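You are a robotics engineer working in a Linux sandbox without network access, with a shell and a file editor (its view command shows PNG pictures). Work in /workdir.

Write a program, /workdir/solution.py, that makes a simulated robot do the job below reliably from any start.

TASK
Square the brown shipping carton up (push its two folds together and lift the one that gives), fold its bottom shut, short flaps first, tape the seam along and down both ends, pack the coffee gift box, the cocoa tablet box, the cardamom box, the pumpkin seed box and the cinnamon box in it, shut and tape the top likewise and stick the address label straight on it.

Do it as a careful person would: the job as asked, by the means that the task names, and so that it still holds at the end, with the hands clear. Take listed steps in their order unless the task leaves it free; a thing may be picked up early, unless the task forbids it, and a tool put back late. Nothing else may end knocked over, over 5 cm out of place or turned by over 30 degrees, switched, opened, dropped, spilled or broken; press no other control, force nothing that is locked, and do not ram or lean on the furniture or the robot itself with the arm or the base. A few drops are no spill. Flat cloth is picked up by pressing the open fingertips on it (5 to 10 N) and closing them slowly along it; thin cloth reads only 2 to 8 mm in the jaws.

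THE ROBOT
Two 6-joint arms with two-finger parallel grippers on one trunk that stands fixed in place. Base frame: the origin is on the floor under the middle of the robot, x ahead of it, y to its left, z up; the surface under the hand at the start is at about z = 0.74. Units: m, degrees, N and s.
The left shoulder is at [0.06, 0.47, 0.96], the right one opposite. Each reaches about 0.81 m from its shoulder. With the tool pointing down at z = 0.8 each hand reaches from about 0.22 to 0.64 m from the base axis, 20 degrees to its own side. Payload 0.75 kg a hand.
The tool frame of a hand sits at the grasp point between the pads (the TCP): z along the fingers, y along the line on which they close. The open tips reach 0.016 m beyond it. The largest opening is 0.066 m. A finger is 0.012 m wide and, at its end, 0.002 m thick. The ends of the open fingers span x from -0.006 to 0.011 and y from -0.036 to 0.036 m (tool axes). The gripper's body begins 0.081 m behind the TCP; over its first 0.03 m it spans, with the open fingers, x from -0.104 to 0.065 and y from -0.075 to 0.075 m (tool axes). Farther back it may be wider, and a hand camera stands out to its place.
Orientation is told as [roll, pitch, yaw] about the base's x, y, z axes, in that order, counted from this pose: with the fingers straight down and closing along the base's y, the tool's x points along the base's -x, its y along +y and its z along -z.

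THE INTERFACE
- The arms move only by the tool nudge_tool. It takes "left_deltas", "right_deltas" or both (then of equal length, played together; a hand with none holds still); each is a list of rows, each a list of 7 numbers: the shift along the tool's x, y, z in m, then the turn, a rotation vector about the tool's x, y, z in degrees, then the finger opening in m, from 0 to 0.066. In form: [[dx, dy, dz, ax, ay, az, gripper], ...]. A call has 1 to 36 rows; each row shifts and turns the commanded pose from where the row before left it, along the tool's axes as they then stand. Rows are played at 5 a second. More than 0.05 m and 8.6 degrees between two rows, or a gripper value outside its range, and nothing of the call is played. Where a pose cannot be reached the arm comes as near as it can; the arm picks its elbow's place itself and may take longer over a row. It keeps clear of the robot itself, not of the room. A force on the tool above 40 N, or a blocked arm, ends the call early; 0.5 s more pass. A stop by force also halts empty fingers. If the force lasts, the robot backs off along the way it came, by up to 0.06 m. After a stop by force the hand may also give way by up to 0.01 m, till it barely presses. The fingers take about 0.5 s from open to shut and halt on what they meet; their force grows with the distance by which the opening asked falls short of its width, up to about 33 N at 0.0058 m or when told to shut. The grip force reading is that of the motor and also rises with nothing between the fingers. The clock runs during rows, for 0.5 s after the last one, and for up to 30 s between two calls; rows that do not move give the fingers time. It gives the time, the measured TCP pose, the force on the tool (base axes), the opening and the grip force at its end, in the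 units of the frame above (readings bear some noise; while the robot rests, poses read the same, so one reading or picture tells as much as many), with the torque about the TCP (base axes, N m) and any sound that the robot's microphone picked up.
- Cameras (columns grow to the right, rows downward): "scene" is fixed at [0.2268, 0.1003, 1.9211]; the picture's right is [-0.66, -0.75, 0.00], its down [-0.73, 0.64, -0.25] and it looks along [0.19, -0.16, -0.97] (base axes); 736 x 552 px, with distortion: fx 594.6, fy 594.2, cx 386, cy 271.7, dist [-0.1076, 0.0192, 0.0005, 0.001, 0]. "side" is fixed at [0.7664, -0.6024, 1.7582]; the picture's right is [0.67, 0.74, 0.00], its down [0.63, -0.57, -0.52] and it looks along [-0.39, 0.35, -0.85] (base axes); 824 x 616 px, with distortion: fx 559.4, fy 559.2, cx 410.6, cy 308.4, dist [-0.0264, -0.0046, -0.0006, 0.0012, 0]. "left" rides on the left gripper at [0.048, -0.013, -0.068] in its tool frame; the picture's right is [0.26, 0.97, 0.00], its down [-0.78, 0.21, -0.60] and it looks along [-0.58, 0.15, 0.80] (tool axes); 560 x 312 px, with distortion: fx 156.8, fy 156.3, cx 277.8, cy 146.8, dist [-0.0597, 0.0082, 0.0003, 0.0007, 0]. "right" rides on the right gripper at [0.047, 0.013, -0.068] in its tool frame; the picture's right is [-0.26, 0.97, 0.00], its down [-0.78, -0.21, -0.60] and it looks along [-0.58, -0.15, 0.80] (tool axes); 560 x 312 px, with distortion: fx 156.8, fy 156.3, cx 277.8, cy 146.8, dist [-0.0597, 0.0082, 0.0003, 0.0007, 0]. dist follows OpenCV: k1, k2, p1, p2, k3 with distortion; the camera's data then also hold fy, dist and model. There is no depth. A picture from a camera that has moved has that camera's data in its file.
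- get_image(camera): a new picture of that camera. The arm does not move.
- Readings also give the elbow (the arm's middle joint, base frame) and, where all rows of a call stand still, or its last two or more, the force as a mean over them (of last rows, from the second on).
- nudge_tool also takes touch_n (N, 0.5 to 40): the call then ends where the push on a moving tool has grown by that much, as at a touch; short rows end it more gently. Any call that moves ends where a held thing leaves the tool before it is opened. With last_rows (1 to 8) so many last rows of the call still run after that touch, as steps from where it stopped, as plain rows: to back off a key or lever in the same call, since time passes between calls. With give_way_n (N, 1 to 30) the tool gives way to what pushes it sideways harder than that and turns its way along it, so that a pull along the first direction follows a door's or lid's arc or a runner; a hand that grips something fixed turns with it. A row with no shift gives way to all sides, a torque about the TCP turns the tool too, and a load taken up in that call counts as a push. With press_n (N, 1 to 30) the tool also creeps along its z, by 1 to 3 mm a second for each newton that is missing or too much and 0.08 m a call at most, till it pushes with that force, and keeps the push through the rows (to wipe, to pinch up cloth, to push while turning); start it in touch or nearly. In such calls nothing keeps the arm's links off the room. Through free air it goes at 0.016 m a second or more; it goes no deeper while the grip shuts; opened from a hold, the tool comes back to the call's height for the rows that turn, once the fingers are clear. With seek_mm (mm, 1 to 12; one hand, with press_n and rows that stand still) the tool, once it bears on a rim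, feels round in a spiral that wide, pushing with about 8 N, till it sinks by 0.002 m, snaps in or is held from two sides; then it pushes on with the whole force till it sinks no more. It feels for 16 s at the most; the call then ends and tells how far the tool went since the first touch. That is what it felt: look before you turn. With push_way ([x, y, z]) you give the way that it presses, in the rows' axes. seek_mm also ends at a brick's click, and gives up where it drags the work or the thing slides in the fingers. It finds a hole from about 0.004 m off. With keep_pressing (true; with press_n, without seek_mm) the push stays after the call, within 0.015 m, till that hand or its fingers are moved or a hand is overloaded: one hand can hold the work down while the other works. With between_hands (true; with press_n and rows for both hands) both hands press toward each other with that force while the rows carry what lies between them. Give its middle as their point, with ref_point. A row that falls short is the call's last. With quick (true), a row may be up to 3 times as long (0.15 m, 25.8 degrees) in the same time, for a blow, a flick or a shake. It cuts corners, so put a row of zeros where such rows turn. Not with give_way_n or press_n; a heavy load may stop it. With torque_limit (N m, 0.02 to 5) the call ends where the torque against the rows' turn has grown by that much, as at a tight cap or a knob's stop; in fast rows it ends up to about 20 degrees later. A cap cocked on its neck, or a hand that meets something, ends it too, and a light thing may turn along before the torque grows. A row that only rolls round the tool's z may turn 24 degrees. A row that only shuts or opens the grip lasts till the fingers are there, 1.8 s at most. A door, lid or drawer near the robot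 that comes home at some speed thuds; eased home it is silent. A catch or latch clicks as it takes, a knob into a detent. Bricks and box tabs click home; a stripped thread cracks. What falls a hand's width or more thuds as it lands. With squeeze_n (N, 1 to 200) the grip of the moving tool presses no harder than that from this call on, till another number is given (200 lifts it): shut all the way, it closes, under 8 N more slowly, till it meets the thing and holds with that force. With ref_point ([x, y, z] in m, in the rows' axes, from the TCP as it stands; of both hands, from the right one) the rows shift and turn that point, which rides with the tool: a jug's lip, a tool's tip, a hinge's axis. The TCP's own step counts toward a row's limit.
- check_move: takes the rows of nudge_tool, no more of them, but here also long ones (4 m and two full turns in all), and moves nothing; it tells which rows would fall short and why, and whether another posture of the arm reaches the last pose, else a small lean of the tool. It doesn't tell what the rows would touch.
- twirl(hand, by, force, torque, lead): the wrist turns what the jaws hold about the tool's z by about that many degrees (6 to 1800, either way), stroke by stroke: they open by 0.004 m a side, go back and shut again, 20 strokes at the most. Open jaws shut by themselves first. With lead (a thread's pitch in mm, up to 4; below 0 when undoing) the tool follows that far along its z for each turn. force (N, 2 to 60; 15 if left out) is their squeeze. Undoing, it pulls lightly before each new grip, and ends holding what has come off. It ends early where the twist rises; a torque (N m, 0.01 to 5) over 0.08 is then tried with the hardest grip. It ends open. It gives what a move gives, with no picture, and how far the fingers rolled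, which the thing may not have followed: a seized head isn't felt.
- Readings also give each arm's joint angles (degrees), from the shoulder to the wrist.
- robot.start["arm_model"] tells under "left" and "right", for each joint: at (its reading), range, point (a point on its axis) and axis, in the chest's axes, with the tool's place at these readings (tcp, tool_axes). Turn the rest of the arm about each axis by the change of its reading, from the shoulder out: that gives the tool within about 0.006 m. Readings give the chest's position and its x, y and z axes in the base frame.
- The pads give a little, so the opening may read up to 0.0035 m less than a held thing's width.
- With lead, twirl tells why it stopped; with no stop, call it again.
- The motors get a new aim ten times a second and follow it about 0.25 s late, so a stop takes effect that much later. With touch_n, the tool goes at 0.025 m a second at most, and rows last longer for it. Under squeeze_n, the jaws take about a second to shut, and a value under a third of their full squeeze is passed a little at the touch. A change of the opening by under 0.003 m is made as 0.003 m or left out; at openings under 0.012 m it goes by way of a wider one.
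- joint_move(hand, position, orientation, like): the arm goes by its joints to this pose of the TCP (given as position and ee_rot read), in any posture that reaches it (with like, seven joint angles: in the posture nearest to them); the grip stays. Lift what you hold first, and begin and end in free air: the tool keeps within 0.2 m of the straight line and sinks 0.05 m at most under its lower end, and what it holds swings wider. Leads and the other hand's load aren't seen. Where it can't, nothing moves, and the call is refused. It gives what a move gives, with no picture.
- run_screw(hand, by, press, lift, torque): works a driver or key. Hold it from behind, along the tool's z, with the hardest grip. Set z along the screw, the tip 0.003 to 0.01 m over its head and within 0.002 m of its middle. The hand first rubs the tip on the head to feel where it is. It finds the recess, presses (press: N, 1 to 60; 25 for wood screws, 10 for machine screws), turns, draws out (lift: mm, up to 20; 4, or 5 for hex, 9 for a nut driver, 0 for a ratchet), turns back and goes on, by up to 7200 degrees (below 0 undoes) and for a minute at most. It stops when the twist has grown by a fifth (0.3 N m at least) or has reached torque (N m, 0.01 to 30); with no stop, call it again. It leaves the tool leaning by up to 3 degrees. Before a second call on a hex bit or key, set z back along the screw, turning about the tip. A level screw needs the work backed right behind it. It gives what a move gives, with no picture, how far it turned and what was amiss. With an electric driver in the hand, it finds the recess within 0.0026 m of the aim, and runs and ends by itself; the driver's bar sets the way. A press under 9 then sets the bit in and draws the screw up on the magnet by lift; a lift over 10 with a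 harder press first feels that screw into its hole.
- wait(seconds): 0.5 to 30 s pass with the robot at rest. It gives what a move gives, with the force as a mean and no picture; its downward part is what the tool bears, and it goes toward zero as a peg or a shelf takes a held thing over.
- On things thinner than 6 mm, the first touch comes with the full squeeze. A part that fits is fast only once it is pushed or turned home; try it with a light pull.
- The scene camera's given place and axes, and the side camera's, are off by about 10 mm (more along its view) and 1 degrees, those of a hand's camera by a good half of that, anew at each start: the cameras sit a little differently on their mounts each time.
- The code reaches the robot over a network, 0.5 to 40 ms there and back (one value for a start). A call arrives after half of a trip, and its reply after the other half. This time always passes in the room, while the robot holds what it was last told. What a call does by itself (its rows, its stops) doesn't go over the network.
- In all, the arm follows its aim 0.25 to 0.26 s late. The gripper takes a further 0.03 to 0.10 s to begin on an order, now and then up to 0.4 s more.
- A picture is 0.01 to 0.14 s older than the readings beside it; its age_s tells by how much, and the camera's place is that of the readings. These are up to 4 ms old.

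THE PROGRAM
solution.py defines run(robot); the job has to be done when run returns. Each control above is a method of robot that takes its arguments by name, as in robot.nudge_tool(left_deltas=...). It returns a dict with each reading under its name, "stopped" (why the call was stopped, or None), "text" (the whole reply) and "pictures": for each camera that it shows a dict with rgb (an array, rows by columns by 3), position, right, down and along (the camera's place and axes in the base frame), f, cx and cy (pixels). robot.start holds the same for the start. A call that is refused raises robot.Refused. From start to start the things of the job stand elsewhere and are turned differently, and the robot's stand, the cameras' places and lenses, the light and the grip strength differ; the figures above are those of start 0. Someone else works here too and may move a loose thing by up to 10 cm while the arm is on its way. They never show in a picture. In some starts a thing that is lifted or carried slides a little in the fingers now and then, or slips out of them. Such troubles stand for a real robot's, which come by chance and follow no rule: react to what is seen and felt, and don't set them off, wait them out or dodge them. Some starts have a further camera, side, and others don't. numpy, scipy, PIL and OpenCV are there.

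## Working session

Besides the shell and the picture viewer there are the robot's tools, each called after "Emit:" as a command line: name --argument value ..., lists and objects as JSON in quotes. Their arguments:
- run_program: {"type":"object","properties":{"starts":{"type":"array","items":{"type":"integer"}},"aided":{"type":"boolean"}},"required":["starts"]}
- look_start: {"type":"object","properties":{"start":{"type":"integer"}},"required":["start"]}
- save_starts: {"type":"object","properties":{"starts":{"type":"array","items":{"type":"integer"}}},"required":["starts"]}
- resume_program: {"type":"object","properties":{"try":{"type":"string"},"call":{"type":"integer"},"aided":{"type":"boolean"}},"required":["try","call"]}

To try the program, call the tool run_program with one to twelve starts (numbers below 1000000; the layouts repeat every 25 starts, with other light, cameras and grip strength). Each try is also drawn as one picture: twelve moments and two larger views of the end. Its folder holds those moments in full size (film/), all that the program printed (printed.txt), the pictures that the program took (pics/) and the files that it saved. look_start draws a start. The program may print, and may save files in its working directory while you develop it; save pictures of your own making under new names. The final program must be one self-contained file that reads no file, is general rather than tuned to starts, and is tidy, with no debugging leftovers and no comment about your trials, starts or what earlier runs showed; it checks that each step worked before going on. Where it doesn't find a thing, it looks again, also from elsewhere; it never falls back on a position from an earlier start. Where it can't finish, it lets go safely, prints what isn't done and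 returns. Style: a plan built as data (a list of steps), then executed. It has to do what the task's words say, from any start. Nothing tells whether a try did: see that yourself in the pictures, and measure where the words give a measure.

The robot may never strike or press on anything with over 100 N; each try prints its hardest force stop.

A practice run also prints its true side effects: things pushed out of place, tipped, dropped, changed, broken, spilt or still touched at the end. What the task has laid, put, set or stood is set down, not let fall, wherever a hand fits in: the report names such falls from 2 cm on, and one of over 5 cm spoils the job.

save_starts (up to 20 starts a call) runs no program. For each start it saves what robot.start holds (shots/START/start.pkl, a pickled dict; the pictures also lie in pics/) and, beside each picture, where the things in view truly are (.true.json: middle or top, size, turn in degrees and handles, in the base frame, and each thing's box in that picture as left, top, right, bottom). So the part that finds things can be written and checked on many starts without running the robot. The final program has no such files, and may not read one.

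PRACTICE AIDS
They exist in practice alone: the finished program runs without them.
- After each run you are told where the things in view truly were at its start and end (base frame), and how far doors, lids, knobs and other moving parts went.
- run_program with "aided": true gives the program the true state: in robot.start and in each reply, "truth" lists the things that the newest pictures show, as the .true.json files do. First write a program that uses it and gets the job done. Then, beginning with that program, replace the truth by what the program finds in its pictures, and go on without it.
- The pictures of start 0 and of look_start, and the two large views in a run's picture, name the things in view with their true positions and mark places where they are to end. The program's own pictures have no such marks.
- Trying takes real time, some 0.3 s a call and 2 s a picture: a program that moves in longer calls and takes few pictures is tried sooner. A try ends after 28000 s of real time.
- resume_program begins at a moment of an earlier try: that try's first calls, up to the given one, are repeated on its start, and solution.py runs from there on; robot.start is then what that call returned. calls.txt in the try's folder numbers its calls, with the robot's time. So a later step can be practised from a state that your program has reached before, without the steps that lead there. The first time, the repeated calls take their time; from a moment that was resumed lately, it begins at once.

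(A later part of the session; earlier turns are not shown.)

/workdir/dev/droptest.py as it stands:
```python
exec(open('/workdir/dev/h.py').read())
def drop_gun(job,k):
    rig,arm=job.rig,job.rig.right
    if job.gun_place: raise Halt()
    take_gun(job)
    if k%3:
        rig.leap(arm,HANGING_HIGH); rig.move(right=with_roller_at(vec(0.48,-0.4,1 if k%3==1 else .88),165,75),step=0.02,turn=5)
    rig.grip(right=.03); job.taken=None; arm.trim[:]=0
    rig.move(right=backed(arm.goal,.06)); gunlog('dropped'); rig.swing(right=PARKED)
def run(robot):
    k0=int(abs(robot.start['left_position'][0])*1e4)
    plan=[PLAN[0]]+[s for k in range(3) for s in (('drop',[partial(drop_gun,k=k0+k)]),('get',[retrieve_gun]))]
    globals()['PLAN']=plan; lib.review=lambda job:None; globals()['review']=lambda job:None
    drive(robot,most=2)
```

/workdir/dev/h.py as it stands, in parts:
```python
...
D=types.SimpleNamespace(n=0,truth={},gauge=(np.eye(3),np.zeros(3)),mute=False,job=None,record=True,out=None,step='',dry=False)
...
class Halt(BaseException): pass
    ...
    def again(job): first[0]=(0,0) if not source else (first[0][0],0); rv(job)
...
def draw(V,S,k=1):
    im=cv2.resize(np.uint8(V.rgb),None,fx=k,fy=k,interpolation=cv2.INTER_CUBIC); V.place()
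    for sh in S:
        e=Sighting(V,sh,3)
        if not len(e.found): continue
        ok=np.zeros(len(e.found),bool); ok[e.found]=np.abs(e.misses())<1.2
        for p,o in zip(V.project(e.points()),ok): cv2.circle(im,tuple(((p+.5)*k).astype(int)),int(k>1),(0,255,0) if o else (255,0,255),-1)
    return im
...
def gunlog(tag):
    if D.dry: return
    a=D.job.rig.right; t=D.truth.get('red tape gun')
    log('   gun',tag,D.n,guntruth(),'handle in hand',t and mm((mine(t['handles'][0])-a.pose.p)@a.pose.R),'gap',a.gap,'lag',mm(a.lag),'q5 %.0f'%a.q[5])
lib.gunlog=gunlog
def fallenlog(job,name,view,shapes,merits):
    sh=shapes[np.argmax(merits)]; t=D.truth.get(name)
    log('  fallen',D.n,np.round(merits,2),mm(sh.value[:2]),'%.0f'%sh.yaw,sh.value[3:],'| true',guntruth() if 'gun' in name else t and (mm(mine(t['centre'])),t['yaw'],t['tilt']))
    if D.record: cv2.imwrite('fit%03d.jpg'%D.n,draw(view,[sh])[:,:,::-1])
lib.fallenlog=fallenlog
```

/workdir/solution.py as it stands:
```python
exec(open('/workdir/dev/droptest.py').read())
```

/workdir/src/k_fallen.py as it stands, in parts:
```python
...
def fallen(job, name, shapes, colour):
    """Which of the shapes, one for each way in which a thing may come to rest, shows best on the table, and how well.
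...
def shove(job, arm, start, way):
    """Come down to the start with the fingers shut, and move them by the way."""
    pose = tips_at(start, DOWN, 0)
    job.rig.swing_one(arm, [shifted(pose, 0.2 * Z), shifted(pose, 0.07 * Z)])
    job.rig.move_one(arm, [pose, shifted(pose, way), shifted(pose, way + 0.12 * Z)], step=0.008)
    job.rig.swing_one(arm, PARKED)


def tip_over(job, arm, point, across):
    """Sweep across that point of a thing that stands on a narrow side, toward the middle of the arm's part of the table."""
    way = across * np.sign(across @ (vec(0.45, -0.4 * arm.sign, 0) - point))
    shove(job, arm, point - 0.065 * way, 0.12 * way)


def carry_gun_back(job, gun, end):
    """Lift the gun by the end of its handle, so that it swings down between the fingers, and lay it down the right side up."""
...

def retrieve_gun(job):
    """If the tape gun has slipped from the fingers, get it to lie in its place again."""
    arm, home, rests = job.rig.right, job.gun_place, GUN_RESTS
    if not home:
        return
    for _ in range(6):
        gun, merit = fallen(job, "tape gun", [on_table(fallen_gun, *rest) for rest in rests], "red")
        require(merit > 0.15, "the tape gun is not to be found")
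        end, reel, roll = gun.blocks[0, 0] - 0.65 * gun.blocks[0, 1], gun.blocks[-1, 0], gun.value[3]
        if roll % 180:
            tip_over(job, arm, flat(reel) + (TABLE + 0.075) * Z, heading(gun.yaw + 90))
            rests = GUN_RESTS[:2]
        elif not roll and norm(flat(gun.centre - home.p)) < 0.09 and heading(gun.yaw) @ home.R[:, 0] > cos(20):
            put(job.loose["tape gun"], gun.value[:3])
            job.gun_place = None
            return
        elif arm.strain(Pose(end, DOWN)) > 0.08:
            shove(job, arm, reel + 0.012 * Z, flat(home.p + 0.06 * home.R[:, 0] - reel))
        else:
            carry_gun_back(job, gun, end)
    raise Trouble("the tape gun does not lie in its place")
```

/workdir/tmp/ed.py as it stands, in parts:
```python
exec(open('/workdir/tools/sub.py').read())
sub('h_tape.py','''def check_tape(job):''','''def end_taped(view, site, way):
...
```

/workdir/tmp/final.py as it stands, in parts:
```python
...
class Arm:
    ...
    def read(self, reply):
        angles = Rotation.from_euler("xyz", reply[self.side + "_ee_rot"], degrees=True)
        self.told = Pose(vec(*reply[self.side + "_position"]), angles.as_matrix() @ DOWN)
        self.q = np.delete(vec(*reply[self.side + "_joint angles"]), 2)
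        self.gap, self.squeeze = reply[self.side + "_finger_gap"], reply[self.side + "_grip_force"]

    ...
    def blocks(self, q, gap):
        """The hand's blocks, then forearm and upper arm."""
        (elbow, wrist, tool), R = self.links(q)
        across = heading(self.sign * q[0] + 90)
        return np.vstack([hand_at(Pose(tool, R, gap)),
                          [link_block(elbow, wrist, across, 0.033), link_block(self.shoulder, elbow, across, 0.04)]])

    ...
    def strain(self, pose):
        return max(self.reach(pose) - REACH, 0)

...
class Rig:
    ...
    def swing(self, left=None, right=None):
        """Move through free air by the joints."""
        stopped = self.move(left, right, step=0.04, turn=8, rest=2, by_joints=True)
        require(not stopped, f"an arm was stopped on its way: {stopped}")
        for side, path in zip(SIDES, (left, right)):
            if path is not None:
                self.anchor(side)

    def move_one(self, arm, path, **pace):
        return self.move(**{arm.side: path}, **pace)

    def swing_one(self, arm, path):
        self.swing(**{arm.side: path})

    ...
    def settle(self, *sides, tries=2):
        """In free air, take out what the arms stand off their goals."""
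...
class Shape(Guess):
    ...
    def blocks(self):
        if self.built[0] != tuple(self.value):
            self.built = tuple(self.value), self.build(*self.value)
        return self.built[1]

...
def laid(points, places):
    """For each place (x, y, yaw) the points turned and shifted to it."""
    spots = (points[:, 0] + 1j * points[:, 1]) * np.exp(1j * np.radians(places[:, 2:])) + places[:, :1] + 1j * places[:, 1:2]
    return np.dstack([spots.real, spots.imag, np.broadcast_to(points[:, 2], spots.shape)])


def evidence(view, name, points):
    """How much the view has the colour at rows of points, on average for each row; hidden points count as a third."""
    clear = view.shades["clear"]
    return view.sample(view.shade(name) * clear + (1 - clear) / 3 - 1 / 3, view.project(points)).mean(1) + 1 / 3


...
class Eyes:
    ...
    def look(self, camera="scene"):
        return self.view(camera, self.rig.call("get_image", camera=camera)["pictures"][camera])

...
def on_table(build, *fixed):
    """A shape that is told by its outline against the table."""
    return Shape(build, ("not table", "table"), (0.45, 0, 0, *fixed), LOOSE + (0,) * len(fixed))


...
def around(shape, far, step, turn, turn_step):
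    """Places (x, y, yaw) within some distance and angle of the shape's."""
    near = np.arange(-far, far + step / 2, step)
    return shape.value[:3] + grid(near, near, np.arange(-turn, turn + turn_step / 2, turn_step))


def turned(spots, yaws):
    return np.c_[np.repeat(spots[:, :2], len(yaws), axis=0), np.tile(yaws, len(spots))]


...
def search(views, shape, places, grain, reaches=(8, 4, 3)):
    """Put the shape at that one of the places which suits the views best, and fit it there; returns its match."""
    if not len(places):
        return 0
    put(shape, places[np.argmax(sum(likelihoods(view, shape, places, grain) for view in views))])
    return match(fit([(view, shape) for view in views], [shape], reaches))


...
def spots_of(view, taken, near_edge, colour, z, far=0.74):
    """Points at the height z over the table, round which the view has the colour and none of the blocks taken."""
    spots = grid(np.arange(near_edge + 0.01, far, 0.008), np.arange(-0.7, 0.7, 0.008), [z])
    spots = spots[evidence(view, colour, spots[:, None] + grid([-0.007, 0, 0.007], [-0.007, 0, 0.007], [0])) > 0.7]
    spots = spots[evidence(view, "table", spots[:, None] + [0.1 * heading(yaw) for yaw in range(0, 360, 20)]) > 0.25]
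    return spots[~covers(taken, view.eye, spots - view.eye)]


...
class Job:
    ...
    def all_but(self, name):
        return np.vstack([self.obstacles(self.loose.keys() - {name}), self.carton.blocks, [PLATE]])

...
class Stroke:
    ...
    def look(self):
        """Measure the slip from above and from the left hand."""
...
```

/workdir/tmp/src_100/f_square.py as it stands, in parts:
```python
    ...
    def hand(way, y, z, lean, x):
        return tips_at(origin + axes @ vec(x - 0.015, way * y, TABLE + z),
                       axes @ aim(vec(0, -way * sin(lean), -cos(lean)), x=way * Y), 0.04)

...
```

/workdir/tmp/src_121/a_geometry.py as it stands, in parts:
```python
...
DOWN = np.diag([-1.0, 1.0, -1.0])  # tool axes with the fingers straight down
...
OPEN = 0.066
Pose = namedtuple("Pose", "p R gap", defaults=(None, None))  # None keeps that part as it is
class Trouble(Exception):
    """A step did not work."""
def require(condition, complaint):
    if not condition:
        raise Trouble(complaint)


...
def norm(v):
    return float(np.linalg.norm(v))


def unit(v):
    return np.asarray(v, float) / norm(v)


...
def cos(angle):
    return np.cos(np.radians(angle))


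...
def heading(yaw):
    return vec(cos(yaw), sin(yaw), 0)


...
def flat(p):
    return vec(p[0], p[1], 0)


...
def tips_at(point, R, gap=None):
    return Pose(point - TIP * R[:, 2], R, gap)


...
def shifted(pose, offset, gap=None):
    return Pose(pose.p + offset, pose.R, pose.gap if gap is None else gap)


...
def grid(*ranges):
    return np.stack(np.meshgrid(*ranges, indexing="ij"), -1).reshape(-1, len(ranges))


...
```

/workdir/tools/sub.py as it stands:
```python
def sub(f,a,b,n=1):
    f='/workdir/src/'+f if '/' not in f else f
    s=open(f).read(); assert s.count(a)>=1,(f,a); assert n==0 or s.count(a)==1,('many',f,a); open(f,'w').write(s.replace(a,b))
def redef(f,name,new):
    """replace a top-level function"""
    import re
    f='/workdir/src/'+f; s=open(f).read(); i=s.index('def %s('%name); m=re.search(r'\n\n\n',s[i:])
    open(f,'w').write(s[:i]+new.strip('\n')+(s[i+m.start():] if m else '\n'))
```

```bash
cd /workdir && cp -r src tmp/src_123 && cat > tmp/edit1.py <<'EOF'
exec(open('/workdir/tools/sub.py').read())
redef('k_fallen.py','fallen','''def fallen(job, arm, name, shapes, colour, near):
    """Which of the shapes, one for each way in which a thing may come to rest near that point, shows best from above and from the hand.

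    Their first block has the colour."""
    views, merits = [job.eyes.look()], []
    for shape in shapes:
        cores = grid([1], *[(-0.7, 0, 0.7)] * 3) @ shape.blocks - shape.centre
        signs = (colour, cores[0]), ("not table", np.vstack(cores)[::7]), ("table", np.vstack([cores[0] + 0.06 * Y, cores[0] - 0.06 * Y]))
        spots = spots_of(views[0], job.all_but(name), job.near_edge, colour, shape.blocks[0, 0, 2], 0.96)
        places = turned(spots[norm(flat(near) - spots * (1, 1, 0), axis=1) < 0.6], np.arange(0, 360, 6))
        if len(places):
            put(shape, places[np.argmax(sum(evidence(views[0], shade, laid(points, places)) for shade, points in signs))])
        merits.append(search(views, shape, around(shape, 0.03, 0.005, 16, 4), 0.005))
    fallenlog(job, name, views, shapes, merits)
    require(max(merits) > 0.15, f"the {name} is not to be found")
    over = flat(shapes[np.argmax(merits)].blocks[-1, 0])
    job.rig.swing_one(arm, Pose(over - 0.08 * unit(over - flat(arm.shoulder)) + Z, DOWN, OPEN))
    views.append(job.eyes.look(arm.side))
    merits = [search(views, shape, around(shape, 0.04, 0.005, 20, 4), 0.005) for shape in shapes]
    fallenlog(job, name, views, shapes, merits)
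    return shapes[np.argmax(merits)]
''')
redef('k_fallen.py','shove','''def shove(job, arm, top, way):
    """Press on that point of a thing with the fingers shut, and draw them by the way."""
    pose = tips_at(top - 0.018 * Z, DOWN, 0)
    job.rig.swing_one(arm, [shifted(pose, 0.14 * Z), shifted(pose, 0.05 * Z)])
    job.rig.settle(arm.side)
    job.rig.move_one(arm, pose, step=0.008)
    gunlog('pressed')
    job.rig.move_one(arm, [shifted(pose, way), shifted(pose, way + 0.12 * Z)], step=0.008)
    gunlog('shoved')
    job.rig.swing_one(arm, PARKED)
''')
redef('k_fallen.py','tip_over','')
redef('k_fallen.py','retrieve_gun','''def retrieve_gun(job):
    """If the tape gun has slipped from the fingers, get it to lie in its place again."""
    arm, home = job.rig.right, job.gun_place
    if not home:
        return
    for _ in range(6):
        gun = fallen(job, arm, "tape gun", [on_table(fallen_gun, *rest) for rest in GUN_RESTS], "red", home.p)
        end, reel, roll = gun.blocks[0, 0] - 0.65 * gun.blocks[0, 1], gun.blocks[-1, 0], gun.value[3]
        homeward, across = flat(home.p + 0.06 * home.R[:, 0] - reel), heading(gun.yaw + 90)
        if roll % 180:
            way = across * np.sign(across @ homeward)
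            shove(job, arm, reel + 0.052 * Z + 0.008 * way, 0.09 * way)
        elif not roll and norm(flat(gun.centre - home.p)) < 0.09 and heading(gun.yaw) @ home.R[:, 0] > cos(20):
            put(job.loose["tape gun"], gun.value[:3])
            job.gun_place = None
            return job.rig.swing(right=PARKED)
        elif arm.strain(Pose(end, DOWN)) > 0.08:
            shove(job, arm, reel + 0.025 * Z, homeward)
        else:
            carry_gun_back(job, gun, end)
    raise Trouble("the tape gun does not lie in its place")
''')
EOF
cat tools/sub.py; grep -n "def norm" -A3 src/a_geometry.py; grep -n "^norm\|def flat\|def unit" -A2 src/a_geometry.py
```

```text
def sub(f,a,b,n=1):
    f='/workdir/src/'+f if '/' not in f else f
    s=open(f).read(); assert s.count(a)>=1,(f,a); assert n==0 or s.count(a)==1,('many',f,a); open(f,'w').write(s.replace(a,b))
def redef(f,name,new):
    """replace a top-level function"""
    import re
    f='/workdir/src/'+f; s=open(f).read(); i=s.index('def %s('%name); m=re.search(r'\n\n\n',s[i:])
    open(f,'w').write(s[:i]+new.strip('\n')+(s[i+m.start():] if m else '\n'))
41:def norm(v):
42-    return float(np.linalg.norm(v))
43-
44-
45:def unit(v):
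46-    return np.asarray(v, float) / norm(v)
47-
--
73:def flat(p):
74-    return vec(p[0], p[1], 0)
75-
```

```bash
cd /workdir && sed -i 's/spots\[norm(flat(near) - spots \* (1, 1, 0), axis=1) < 0.6\]/spots[np.linalg.norm((spots - near)[:, :2], axis=1) < 0.6]/' tmp/edit1.py && python tmp/edit1.py && python - <<'EOF'
import re
f='/workdir/src/k_fallen.py'; s=open(f).read(); s=re.sub(r'\n{4,}','\n\n\n',s); open(f,'w').write(s)
exec(open('/workdir/tools/sub.py').read())
sub('/workdir/dev/h.py',"def fallenlog(job,name,view,shapes,merits):","def fallenlog(job,name,views,shapes,merits):")
sub('/workdir/dev/h.py',"    if D.record: cv2.imwrite('fit%03d.jpg'%D.n,draw(view,[sh])[:,:,::-1])\nlib.fallenlog","    if D.record: cv2.imwrite('fit%03d.jpg'%D.n,draw(views[-1],[sh])[:,:,::-1])\nlib.fallenlog")
sub('/workdir/dev/droptest.py',"for k in range(3) for s","for k in range(2) for s")
EOF
cp dev/droptest.py solution.py
```

```text
(no output)
```

Emit:
run_program --starts '[0,1,2,3,4,5,6,7]' --aided true

```text
start 0: the program ran to its end; ended at 353 s after 133 calls; force stops 0; side effects: none; picture: runs/124_start0/film.png
truly, at the start (base frame, m): coffee gift box middle [0.403, 0.417, 0.76], turned -174.0 degrees; brown shipping carton inside top [0.425, -0.035, 0.828], turned -90.0 degrees; cocoa tablet box middle [0.345, 0.258, 0.758], turned -48.0 degrees; cardamom box middle [0.481, 0.371, 0.755], turned 174.0 degrees; pumpkin seed box middle [0.378, -0.599, 0.756], turned -132.0 degrees; cinnamon box middle [0.569, -0.592, 0.754], turned 11.0 degrees; address label middle [0.58, 0.21, 0.815], turned -90.0 degrees; brown shipping carton back bottom flap middle [0.376, -0.205, 0.752], turned to 0.0 degrees (shut 90.0, open 0.0); brown shipping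 carton left bottom flap middle [0.38, 0.0, 0.749], turned to 0.0 degrees (shut 90.0, open 0.0); brown shipping carton right bottom flap middle [0.38, -0.24, 0.745], turned to -0.0 degrees (shut 90.0, open 0.0); brown shipping carton back wall middle [0.47, -0.205, 0.752], turned to 178.0 degrees (shut 90.0, open 0.0); brown shipping carton right wall middle [0.47, -0.24, 0.745], turned to 2.0 degrees (shut 90.0, open 0.0); brown shipping carton front bottom flap middle [0.376, -0.035, 0.742], turned to 0.0 degrees (shut 90.0, open 0.0); brown shipping carton left wall middle [0.47, 0.0, 0.749], turned to 2.0 degrees (shut 90.0, open 0.0); brown shipping carton back top flap middle [0.564, -0.205, 0.752], turned to 0.0 degrees (shut 90.0, open 0.0); brown shipping carton right top flap middle [0.56, -0.24, 0.745], turned to -0.0 degrees (shut 90.0, open 0.0)
truly, at the end (base frame, m): coffee gift box middle [0.403, 0.417, 0.76], turned -174.0 degrees; brown shipping carton inside top [0.463, -0.018, 0.829], turned -116.0 degrees; cocoa tablet box middle [0.345, 0.258, 0.758], turned -48.0 degrees; cardamom box middle [0.481, 0.371, 0.755], turned 174.0 degrees; pumpkin seed box middle [0.378, -0.599, 0.756], turned -132.0 degrees; cinnamon box middle [0.571, -0.596, 0.754], turned 23.0 degrees; address label middle [0.58, 0.21, 0.815], turned -90.0 degrees; red tape gun middle [0.474, -0.441, 0.769], turned -11.0 degrees
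truly, parts that move: brown shipping carton back bottom flap turns from 90 (shut) to 0 (open) degrees: 0 at the start, 0 to 0.1 on the way, 0.1 at the end; brown shipping carton left bottom flap turns from 90 (shut) to 0 (open) degrees: 0 at the start, 0 to 0 on the way, 0 at the end; brown shipping carton right bottom flap turns from 90 (shut) to 0 (open) degrees: -0 at the start, -0 to 0.2 on the way, 0.2 at the end; brown shipping carton back wall turns from 90 (shut) to 0 (open) degrees: 178 at the start, 178 to 178 on the way, 178 at the end; brown shipping carton right wall turns from 90 (shut) to 0 (open) degrees: 2 at the start, 2 to 2 on the way, 2 at the end; brown shipping carton front bottom flap turns from 90 (shut) to 0 (open) degrees: 0 at the start, 0 to 0.5 on the way, 0.5 at the end; brown shipping carton left wall turns from 90 (shut) to 0 (open) degrees: 2 at the start, 2 to 2 on the way, 2 at the end; brown shipping carton back top flap turns from 90 (shut) to 0 (open) degrees: 0 at the start, 0 to 0.8 on the way, 0.7 at the end

start 1: the program ran to its end; ended at 379 s after 156 calls; force stops 0; side effects: none; picture: runs/124_start1/film.png
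truly, at the start (base frame, m): brown shipping carton middle [0.441, 0.017, 0.742], turned -90.0 degrees; coffee gift box middle [0.525, 0.216, 0.76], turned -79.0 degrees; brown shipping carton inside top [0.396, 0.017, 0.828], turned -90.0 degrees; cocoa tablet box middle [0.59, 0.426, 0.758], turned 82.0 degrees; cardamom box middle [0.403, 0.319, 0.755], turned 40.0 degrees; pumpkin seed box middle [0.46, -0.545, 0.756], turned 85.0 degrees; cinnamon box middle [0.633, -0.53, 0.754], turned -90.0 degrees; address label middle [0.705, 0.259, 0.815], turned -93.0 degrees; brown shipping carton back bottom flap middle [0.346, -0.153, 0.752], turned to 0.0 degrees (shut 90.0, open 0.0); brown shipping carton left wall middle [0.441, 0.052, 0.749], turned to 2.0 degrees (shut 90.0, open 0.0); brown shipping carton right bottom flap middle [0.35, -0.188, 0.745], turned to -0.0 degrees (shut 90.0, open 0.0); brown shipping carton left bottom flap middle [0.351, 0.052, 0.749], turned to 0.0 degrees (shut 90.0, open 0.0); brown shipping carton back wall middle [0.44, -0.153, 0.752], turned to 178.0 degrees (shut 90.0, open 0.0); brown shipping carton left top flap middle [0.531, 0.051, 0.749], turned to 0.0 degrees (shut 90.0, open 0.0); brown shipping carton right wall middle [0.44, -0.189, 0.745], turned to 2.0 degrees (shut 90.0, open 0.0); brown shipping carton front bottom flap middle [0.347, 0.017, 0.742], turned to 0.0 degrees (shut 90.0, open 0.0)
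truly, at the end (base frame, m): coffee gift box middle [0.525, 0.216, 0.76], turned -79.0 degrees; brown shipping carton inside top [0.396, 0.017, 0.828], turned -90.0 degrees; cocoa tablet box middle [0.59, 0.426, 0.758], turned 82.0 degrees; cardamom box middle [0.403, 0.319, 0.755], turned 40.0 degrees; pumpkin seed box middle [0.459, -0.549, 0.756], turned 88.0 degrees; cinnamon box middle [0.633, -0.53, 0.754], turned -90.0 degrees; address label middle [0.705, 0.259, 0.815], turned -93.0 degrees
truly, parts that move: brown shipping carton back bottom flap turns from 90 (shut) to 0 (open) degrees: 0 at the start, 0 to 0 on the way, 0 at the end; brown shipping carton left wall turns from 90 (shut) to 0 (open) degrees: 2 at the start, 2 to 2 on the way, 2 at the end; brown shipping carton right bottom flap turns from 90 (shut) to 0 (open) degrees: -0 at the start, -0 to -0 on the way, -0 at the end; brown shipping carton left bottom flap turns from 90 (shut) to 0 (open) degrees: 0 at the start, 0 to 0 on the way, 0 at the end; brown shipping carton back wall turns from 90 (shut) to 0 (open) degrees: 178 at the start, 178 to 178 on the way, 178 at the end; brown shipping carton left top flap turns from 90 (shut) to 0 (open) degrees: 0 at the start, 0 to 0 on the way, 0 at the end; brown shipping carton right wall turns from 90 (shut) to 0 (open) degrees: 2 at the start, 2 to 2 on the way, 2 at the end; brown shipping carton front bottom flap turns from 90 (shut) to 0 (open) degrees: 0 at the start, 0 to 0 on the way, 0 at the end
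Trouble: the tape gun does not lie in its place
Trouble: the tape gun does not lie in its place

start 2: the program ran to its end; ended at 385 s after 146 calls; force stops 0; side effects: none; picture: runs/124_start2/film.png
truly, at the start (base frame, m): brown shipping carton middle [0.366, 0.089, 0.742], turned -73.0 degrees; coffee gift box middle [0.315, 0.504, 0.76], turned -21.0 degrees; brown shipping carton inside top [0.324, 0.075, 0.828], turned -73.0 degrees; cocoa tablet box middle [0.334, 0.319, 0.758], turned 65.0 degrees; cardamom box middle [0.447, 0.506, 0.755], turned 154.0 degrees; pumpkin seed box middle [0.375, -0.475, 0.756], turned 9.0 degrees; cinnamon box middle [0.662, -0.408, 0.754], turned -152.0 degrees; address label middle [0.55, 0.378, 0.815], turned -71.0 degrees; brown shipping carton left wall middle [0.356, 0.122, 0.749], turned to 2.0 degrees (shut 90.0, open 0.0); brown shipping carton left top flap middle [0.442, 0.149, 0.749], turned to 0.0 degrees (shut 90.0, open 0.0); brown shipping carton left bottom flap middle [0.27, 0.095, 0.749], turned to 0.0 degrees (shut 90.0, open 0.0); brown shipping carton front top flap middle [0.456, 0.117, 0.742], turned to 0.0 degrees (shut 90.0, open 0.0); brown shipping carton front bottom flap middle [0.277, 0.06, 0.742], turned to 0.0 degrees (shut 90.0, open 0.0); label feeder middle [0.575, 0.387, 0.777], turned -71.0 degrees
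truly, at the end (base frame, m): coffee gift box middle [0.315, 0.504, 0.76], turned -21.0 degrees; brown shipping carton inside top [0.324, 0.075, 0.828], turned -73.0 degrees; cocoa tablet box middle [0.334, 0.319, 0.758], turned 65.0 degrees; cardamom box middle [0.447, 0.506, 0.755], turned 154.0 degrees; pumpkin seed box middle [0.375, -0.475, 0.756], turned 9.0 degrees; cinnamon box middle [0.662, -0.408, 0.754], turned -152.0 degrees; address label middle [0.55, 0.378, 0.815], turned -71.0 degrees; red tape gun middle [0.503, -0.484, 0.767], turned 113.0 degrees
truly, parts that move: brown shipping carton left wall turns from 90 (shut) to 0 (open) degrees: 2 at the start, 2 to 2 on the way, 2 at the end; brown shipping carton left top flap turns from 90 (shut) to 0 (open) degrees: 0 at the start, 0 to 0 on the way, 0 at the end; brown shipping carton left bottom flap turns from 90 (shut) to 0 (open) degrees: 0 at the start, 0 to 0 on the way, 0 at the end; brown shipping carton front top flap turns from 90 (shut) to 0 (open) degrees: 0 at the start, 0 to 0 on the way, 0 at the end; brown shipping carton front bottom flap turns from 90 (shut) to 0 (open) degrees: 0 at the start, 0 to 0 on the way, 0 at the end; brown shipping carton back top flap turns from 90 (shut) to 0 (open) degrees: 0 at the start, 0 to 0 on the way, 0 at the end; brown shipping carton right top flap turns from 90 (shut) to 0 (open) degrees: -0 at the start, -0 to -0 on the way, -0 at the end; brown shipping carton back wall turns from 90 (shut) to 0 (open) degrees: 178 at the start, 178 to 178 on the way, 178 at the end
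Trouble: the tape gun does not lie in its place
Trouble: the tape gun does not lie in its place

start 3: the program ran to its end; ended at 291 s after 110 calls; force stops 0; side effects: none; picture: runs/124_start3/film.png
truly, at the start (base frame, m): coffee gift box middle [0.33, 0.209, 0.76], turned 105.0 degrees; brown shipping carton inside top [0.425, 0.015, 0.828], turned -90.0 degrees; cocoa tablet box middle [0.479, 0.252, 0.758], turned -159.0 degrees; cardamom box middle [0.404, 0.396, 0.755], turned 61.0 degrees; pumpkin seed box middle [0.425, -0.576, 0.756], turned 176.0 degrees; cinnamon box middle [0.587, -0.537, 0.754], turned 99.0 degrees; address label middle [0.58, 0.26, 0.815], turned -90.0 degrees; brown shipping carton back bottom flap middle [0.376, -0.155, 0.752], turned to 0.0 degrees (shut 90.0, open 0.0); brown shipping carton left bottom flap middle [0.38, 0.05, 0.749], turned to 0.0 degrees (shut 90.0, open 0.0); brown shipping carton right bottom flap middle [0.38, -0.19, 0.745], turned to -0.0 degrees (shut 90.0, open 0.0); brown shipping carton front bottom flap middle [0.376, 0.015, 0.742], turned to 0.0 degrees (shut 90.0, open 0.0); brown shipping carton left wall middle [0.47, 0.05, 0.749], turned to 2.0 degrees (shut 90.0, open 0.0); brown shipping carton back wall middle [0.47, -0.155, 0.752], turned to 178.0 degrees (shut 90.0, open 0.0); brown shipping carton right wall middle [0.47, -0.19, 0.745], turned to 2.0 degrees (shut 90.0, open 0.0); brown shipping carton left top flap middle [0.56, 0.05, 0.749], turned to 0.0 degrees (shut 90.0, open 0.0); brown shipping carton back top flap middle [0.564, -0.155, 0.752], turned to 0.0 degrees (shut 90.0, open 0.0)
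truly, at the end (base frame, m): coffee gift box middle [0.33, 0.209, 0.76], turned 105.0 degrees; brown shipping carton inside top [0.425, 0.015, 0.828], turned -90.0 degrees; cocoa tablet box middle [0.479, 0.252, 0.758], turned -159.0 degrees; cardamom box middle [0.404, 0.396, 0.755], turned 61.0 degrees; pumpkin seed box middle [0.425, -0.576, 0.756], turned 176.0 degrees; cinnamon box middle [0.587, -0.537, 0.754], turned 99.0 degrees; address label middle [0.58, 0.26, 0.815], turned -90.0 degrees
truly, parts that move: brown shipping carton back bottom flap turns from 90 (shut) to 0 (open) degrees: 0 at the start, 0 to 0 on the way, 0 at the end; brown shipping carton left bottom flap turns from 90 (shut) to 0 (open) degrees: 0 at the start, 0 to 0 on the way, 0 at the end; brown shipping carton right bottom flap turns from 90 (shut) to 0 (open) degrees: -0 at the start, -0 to -0 on the way, -0 at the end; brown shipping carton front bottom flap turns from 90 (shut) to 0 (open) degrees: 0 at the start, 0 to 0 on the way, 0 at the end; brown shipping carton left wall turns from 90 (shut) to 0 (open) degrees: 2 at the start, 2 to 2 on the way, 2 at the end; brown shipping carton back wall turns from 90 (shut) to 0 (open) degrees: 178 at the start, 178 to 178 on the way, 178 at the end; brown shipping carton right wall turns from 90 (shut) to 0 (open) degrees: 2 at the start, 2 to 2 on the way, 2 at the end; brown shipping carton left top flap turns from 90 (shut) to 0 (open) degrees: 0 at the start, 0 to 0 on the way, 0 at the end
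Trouble: the tape gun has slipped from the fingers

start 4: the program ran to its end; ended at 379 s after 131 calls; force stops 0; side effects: none; picture: runs/124_start4/film.png
truly, at the start (base frame, m): coffee gift box middle [0.336, 0.305, 0.76], turned -80.0 degrees; brown shipping carton inside top [0.326, 0.098, 0.828], turned -66.0 degrees; cocoa tablet box middle [0.325, 0.413, 0.758], turned -176.0 degrees; cardamom box middle [0.34, 0.523, 0.755], turned 69.0 degrees; pumpkin seed box middle [0.53, -0.422, 0.756], turned -112.0 degrees; cinnamon box middle [0.395, -0.424, 0.754], turned -87.0 degrees; address label middle [0.6, 0.354, 0.815], turned -110.0 degrees; brown shipping carton left top flap middle [0.435, 0.185, 0.749], turned to 0.0 degrees (shut 90.0, open 0.0); brown shipping carton left wall middle [0.353, 0.148, 0.749], turned to 2.0 degrees (shut 90.0, open 0.0); brown shipping carton front top flap middle [0.453, 0.154, 0.742], turned to 0.0 degrees (shut 90.0, open 0.0); brown shipping carton left bottom flap middle [0.271, 0.112, 0.749], turned to 0.0 degrees (shut 90.0, open 0.0); brown shipping carton back bottom flap middle [0.35, -0.077, 0.752], turned to 0.0 degrees (shut 90.0, open 0.0); brown shipping carton right bottom flap middle [0.367, -0.108, 0.745], turned to -0.0 degrees (shut 90.0, open 0.0); brown shipping carton front bottom flap middle [0.281, 0.078, 0.742], turned to 0.0 degrees (shut 90.0, open 0.0); brown shipping carton back wall middle [0.436, -0.039, 0.752], turned to 178.0 degrees (shut 90.0, open 0.0); label feeder middle [0.624, 0.345, 0.777], turned -110.0 degrees
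truly, at the end (base frame, m): coffee gift box middle [0.336, 0.305, 0.76], turned -80.0 degrees; brown shipping carton inside top [0.326, 0.098, 0.828], turned -66.0 degrees; cocoa tablet box middle [0.325, 0.413, 0.758], turned -176.0 degrees; cardamom box middle [0.34, 0.523, 0.755], turned 69.0 degrees; pumpkin seed box middle [0.597, -0.487, 0.756], turned -112.0 degrees; cinnamon box middle [0.226, -0.433, 0.754], turned 45.0 degrees; address label middle [0.6, 0.354, 0.815], turned -110.0 degrees
truly, parts that move: brown shipping carton left top flap turns from 90 (shut) to 0 (open) degrees: 0 at the start, 0 to 0 on the way, 0 at the end; brown shipping carton left wall turns from 90 (shut) to 0 (open) degrees: 2 at the start, 2 to 2 on the way, 2 at the end; brown shipping carton front top flap turns from 90 (shut) to 0 (open) degrees: 0 at the start, 0 to 0 on the way, 0 at the end; brown shipping carton left bottom flap turns from 90 (shut) to 0 (open) degrees: 0 at the start, 0 to 0 on the way, 0 at the end; brown shipping carton back bottom flap turns from 90 (shut) to 0 (open) degrees: 0 at the start, 0 to 0 on the way, 0 at the end; brown shipping carton right bottom flap turns from 90 (shut) to 0 (open) degrees: -0 at the start, -0 to -0 on the way, -0 at the end; brown shipping carton front bottom flap turns from 90 (shut) to 0 (open) degrees: 0 at the start, 0 to 0 on the way, 0 at the end; brown shipping carton back wall turns from 90 (shut) to 0 (open) degrees: 178 at the start, 178 to 178 on the way, 178 at the end

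start 5: the program ran to its end; ended at 249 s after 92 calls; force stops 0; side effects: none; picture: runs/124_start5/film.png
truly, at the start (base frame, m): brown shipping carton middle [0.498, 0.154, 0.742], turned -87.0 degrees; coffee gift box middle [0.571, 0.541, 0.76], turned -14.0 degrees; brown shipping carton inside top [0.454, 0.152, 0.828], turned -87.0 degrees; cocoa tablet box middle [0.489, 0.349, 0.758], turned 142.0 degrees; cardamom box middle [0.39, 0.556, 0.755], turned 162.0 degrees; pumpkin seed box middle [0.459, -0.443, 0.756], turned 77.0 degrees; cinnamon box middle [0.622, -0.407, 0.754], turned 111.0 degrees; address label middle [0.63, 0.41, 0.815], turned -90.0 degrees; brown shipping carton back bottom flap middle [0.412, -0.02, 0.752], turned to 0.0 degrees (shut 90.0, open 0.0); brown shipping carton back wall middle [0.506, -0.016, 0.752], turned to 178.0 degrees (shut 90.0, open 0.0); brown shipping carton front bottom flap middle [0.404, 0.15, 0.742], turned to 0.0 degrees (shut 90.0, open 0.0); brown shipping carton left bottom flap middle [0.407, 0.185, 0.749], turned to 0.0 degrees (shut 90.0, open 0.0); brown shipping carton back top flap middle [0.599, -0.012, 0.752], turned to 0.0 degrees (shut 90.0, open 0.0); red tape gun middle [0.529, -0.228, 0.769], turned 5.0 degrees; brown shipping carton left wall middle [0.497, 0.189, 0.749], turned to 2.0 degrees (shut 90.0, open 0.0); brown shipping carton left top flap middle [0.587, 0.193, 0.749], turned to 0.0 degrees (shut 90.0, open 0.0)
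truly, at the end (base frame, m): brown shipping carton middle [0.496, 0.158, 0.746], turned -86.0 degrees; coffee gift box middle [0.571, 0.541, 0.76], turned -14.0 degrees; brown shipping carton inside top [0.452, 0.152, 0.833], turned -86.0 degrees; cocoa tablet box middle [0.489, 0.349, 0.758], turned 142.0 degrees; cardamom box middle [0.39, 0.556, 0.755], turned 162.0 degrees; pumpkin seed box middle [0.459, -0.443, 0.756], turned 77.0 degrees; cinnamon box middle [0.632, -0.468, 0.754], turned 108.0 degrees; address label middle [0.63, 0.41, 0.815], turned -90.0 degrees
truly, parts that move: brown shipping carton back bottom flap turns from 90 (shut) to 0 (open) degrees: 0 at the start, 0 to 0.2 on the way, 0.2 at the end; brown shipping carton back wall turns from 90 (shut) to 0 (open) degrees: 178 at the start, 178 to 178 on the way, 178 at the end; brown shipping carton front bottom flap turns from 90 (shut) to 0 (open) degrees: 0 at the start, 0 to 0 on the way, -0 at the end; brown shipping carton left bottom flap turns from 90 (shut) to 0 (open) degrees: 0 at the start, 0 to 0.2 on the way, 0.2 at the end; brown shipping carton back top flap turns from 90 (shut) to 0 (open) degrees: 0 at the start, 0 to 0.1 on the way, 0.1 at the end; brown shipping carton left wall turns from 90 (shut) to 0 (open) degrees: 2 at the start, 2 to 2 on the way, 2 at the end; brown shipping carton left top flap turns from 90 (shut) to 0 (open) degrees: 0 at the start, 0 to 0 on the way, 0 at the end; brown shipping carton front top flap turns from 90 (shut) to 0 (open) degrees: 0 at the start, 0 to 0 on the way, 0 at the end
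Trouble: the tape gun is not to be found
Trouble: the tape gun is not to be found

start 6: the program ran to its end; ended at 428 s after 154 calls; force stops 0; side effects: none; picture: runs/124_start6/film.png
truly, at the start (base frame, m): coffee gift box middle [0.574, 0.467, 0.76], turned 129.0 degrees; brown shipping carton inside top [0.354, 0.026, 0.828], turned -85.0 degrees; cocoa tablet box middle [0.499, 0.29, 0.758], turned -141.0 degrees; cardamom box middle [0.347, 0.216, 0.755], turned 150.0 degrees; pumpkin seed box middle [0.345, -0.498, 0.756], turned -31.0 degrees; cinnamon box middle [0.619, -0.498, 0.754], turned -128.0 degrees; address label middle [0.639, 0.298, 0.815], turned -62.0 degrees; brown shipping carton left wall middle [0.395, 0.065, 0.749], turned to 2.0 degrees (shut 90.0, open 0.0); brown shipping carton back bottom flap middle [0.321, -0.148, 0.752], turned to 0.0 degrees (shut 90.0, open 0.0); brown shipping carton left top flap middle [0.485, 0.074, 0.749], turned to 0.0 degrees (shut 90.0, open 0.0); brown shipping carton left bottom flap middle [0.306, 0.057, 0.749], turned to 0.0 degrees (shut 90.0, open 0.0); brown shipping carton back wall middle [0.414, -0.139, 0.752], turned to 178.0 degrees (shut 90.0, open 0.0); brown shipping carton right bottom flap middle [0.328, -0.182, 0.745], turned to -0.0 degrees (shut 90.0, open 0.0); brown shipping carton right wall middle [0.418, -0.174, 0.745], turned to 2.0 degrees (shut 90.0, open 0.0); brown shipping carton front top flap middle [0.492, 0.039, 0.742], turned to 0.0 degrees (shut 90.0, open 0.0); brown shipping carton front bottom flap middle [0.305, 0.022, 0.742], turned to 0.0 degrees (shut 90.0, open 0.0)
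truly, at the end (base frame, m): coffee gift box middle [0.574, 0.467, 0.76], turned 129.0 degrees; brown shipping carton inside top [0.336, 0.05, 0.848], turned -97.0 degrees; cocoa tablet box middle [0.499, 0.29, 0.758], turned -141.0 degrees; cardamom box middle [0.347, 0.217, 0.755], turned 151.0 degrees; pumpkin seed box middle [0.345, -0.498, 0.756], turned -31.0 degrees; cinnamon box middle [0.604, -0.58, 0.754], turned -122.0 degrees; address label middle [0.639, 0.298, 0.815], turned -62.0 degrees
truly, parts that move: brown shipping carton left wall turns from 90 (shut) to 0 (open) degrees: 2 at the start, 2 to 2 on the way, 2 at the end; brown shipping carton back bottom flap turns from 90 (shut) to 0 (open) degrees: 0 at the start, 0 to 0.4 on the way, 0.4 at the end; brown shipping carton left top flap turns from 90 (shut) to 0 (open) degrees: 0 at the start, -1 to 0 on the way, -1 at the end; brown shipping carton left bottom flap turns from 90 (shut) to 0 (open) degrees: 0 at the start, 0 to 0 on the way, 0 at the end; brown shipping carton back wall turns from 90 (shut) to 0 (open) degrees: 178 at the start, 178 to 178 on the way, 178 at the end; brown shipping carton right bottom flap turns from 90 (shut) to 0 (open) degrees: -0 at the start, -0.1 to -0 on the way, -0.1 at the end; brown shipping carton right wall turns from 90 (shut) to 0 (open) degrees: 2 at the start, 2 to 2 on the way, 2 at the end; brown shipping carton front top flap turns from 90 (shut) to 0 (open) degrees: 0 at the start, 0 to 1.1 on the way, 1.1 at the end

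start 7: the program ran to its end; ended at 488 s after 187 calls; force stops 1, the hardest at 42 N; side effects: none; picture: runs/124_start7/film.png
truly, at the start (base frame, m): coffee gift box middle [0.415, 0.403, 0.76], turned 98.0 degrees; brown shipping carton inside top [0.475, -0.035, 0.828], turned -90.0 degrees; cocoa tablet box middle [0.387, 0.152, 0.758], turned -13.0 degrees; cardamom box middle [0.532, 0.147, 0.755], turned -8.0 degrees; pumpkin seed box middle [0.389, -0.602, 0.756], turned -172.0 degrees; cinnamon box middle [0.543, -0.609, 0.754], turned -14.0 degrees; address label middle [0.63, 0.21, 0.815], turned -90.0 degrees; brown shipping carton left bottom flap middle [0.43, 0.0, 0.749], turned to 0.0 degrees (shut 90.0, open 0.0); brown shipping carton back bottom flap middle [0.426, -0.205, 0.752], turned to 0.0 degrees (shut 90.0, open 0.0); brown shipping carton front bottom flap middle [0.426, -0.035, 0.742], turned to 0.0 degrees (shut 90.0, open 0.0); brown shipping carton right bottom flap middle [0.43, -0.24, 0.745], turned to -0.0 degrees (shut 90.0, open 0.0); brown shipping carton left wall middle [0.52, 0.0, 0.749], turned to 2.0 degrees (shut 90.0, open 0.0); brown shipping carton back wall middle [0.52, -0.205, 0.752], turned to 178.0 degrees (shut 90.0, open 0.0); brown shipping carton right wall middle [0.52, -0.24, 0.745], turned to 2.0 degrees (shut 90.0, open 0.0)
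truly, at the end (base frame, m): coffee gift box middle [0.415, 0.403, 0.76], turned 98.0 degrees; brown shipping carton inside top [0.471, -0.026, 0.828], turned -93.0 degrees; cocoa tablet box middle [0.387, 0.152, 0.758], turned -13.0 degrees; cardamom box middle [0.532, 0.147, 0.755], turned -8.0 degrees; pumpkin seed box middle [0.389, -0.602, 0.756], turned -172.0 degrees; cinnamon box middle [0.581, -0.629, 0.754], turned -46.0 degrees; address label middle [0.63, 0.21, 0.815], turned -90.0 degrees
truly, parts that move: brown shipping carton left bottom flap turns from 90 (shut) to 0 (open) degrees: 0 at the start, 0 to 0 on the way, 0 at the end; brown shipping carton back bottom flap turns from 90 (shut) to 0 (open) degrees: 0 at the start, 0 to 0.3 on the way, 0.3 at the end; brown shipping carton front bottom flap turns from 90 (shut) to 0 (open) degrees: 0 at the start, 0 to 0.2 on the way, 0 at the end; brown shipping carton right bottom flap turns from 90 (shut) to 0 (open) degrees: -0 at the start, -0 to 0.2 on the way, 0 at the end; brown shipping carton left wall turns from 90 (shut) to 0 (open) degrees: 2 at the start, 2 to 2 on the way, 2 at the end; brown shipping carton back wall turns from 90 (shut) to 0 (open) degrees: 178 at the start, 178 to 178 on the way, 178 at the end; brown shipping carton right wall turns from 90 (shut) to 0 (open) degrees: 2 at the start, 2 to 2 on the way, 2 at the end; brown shipping carton left top flap turns from 90 (shut) to 0 (open) degrees: 0 at the start, 0 to 0 on the way, 0 at the end
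Trouble: the tape gun does not lie in its place
```

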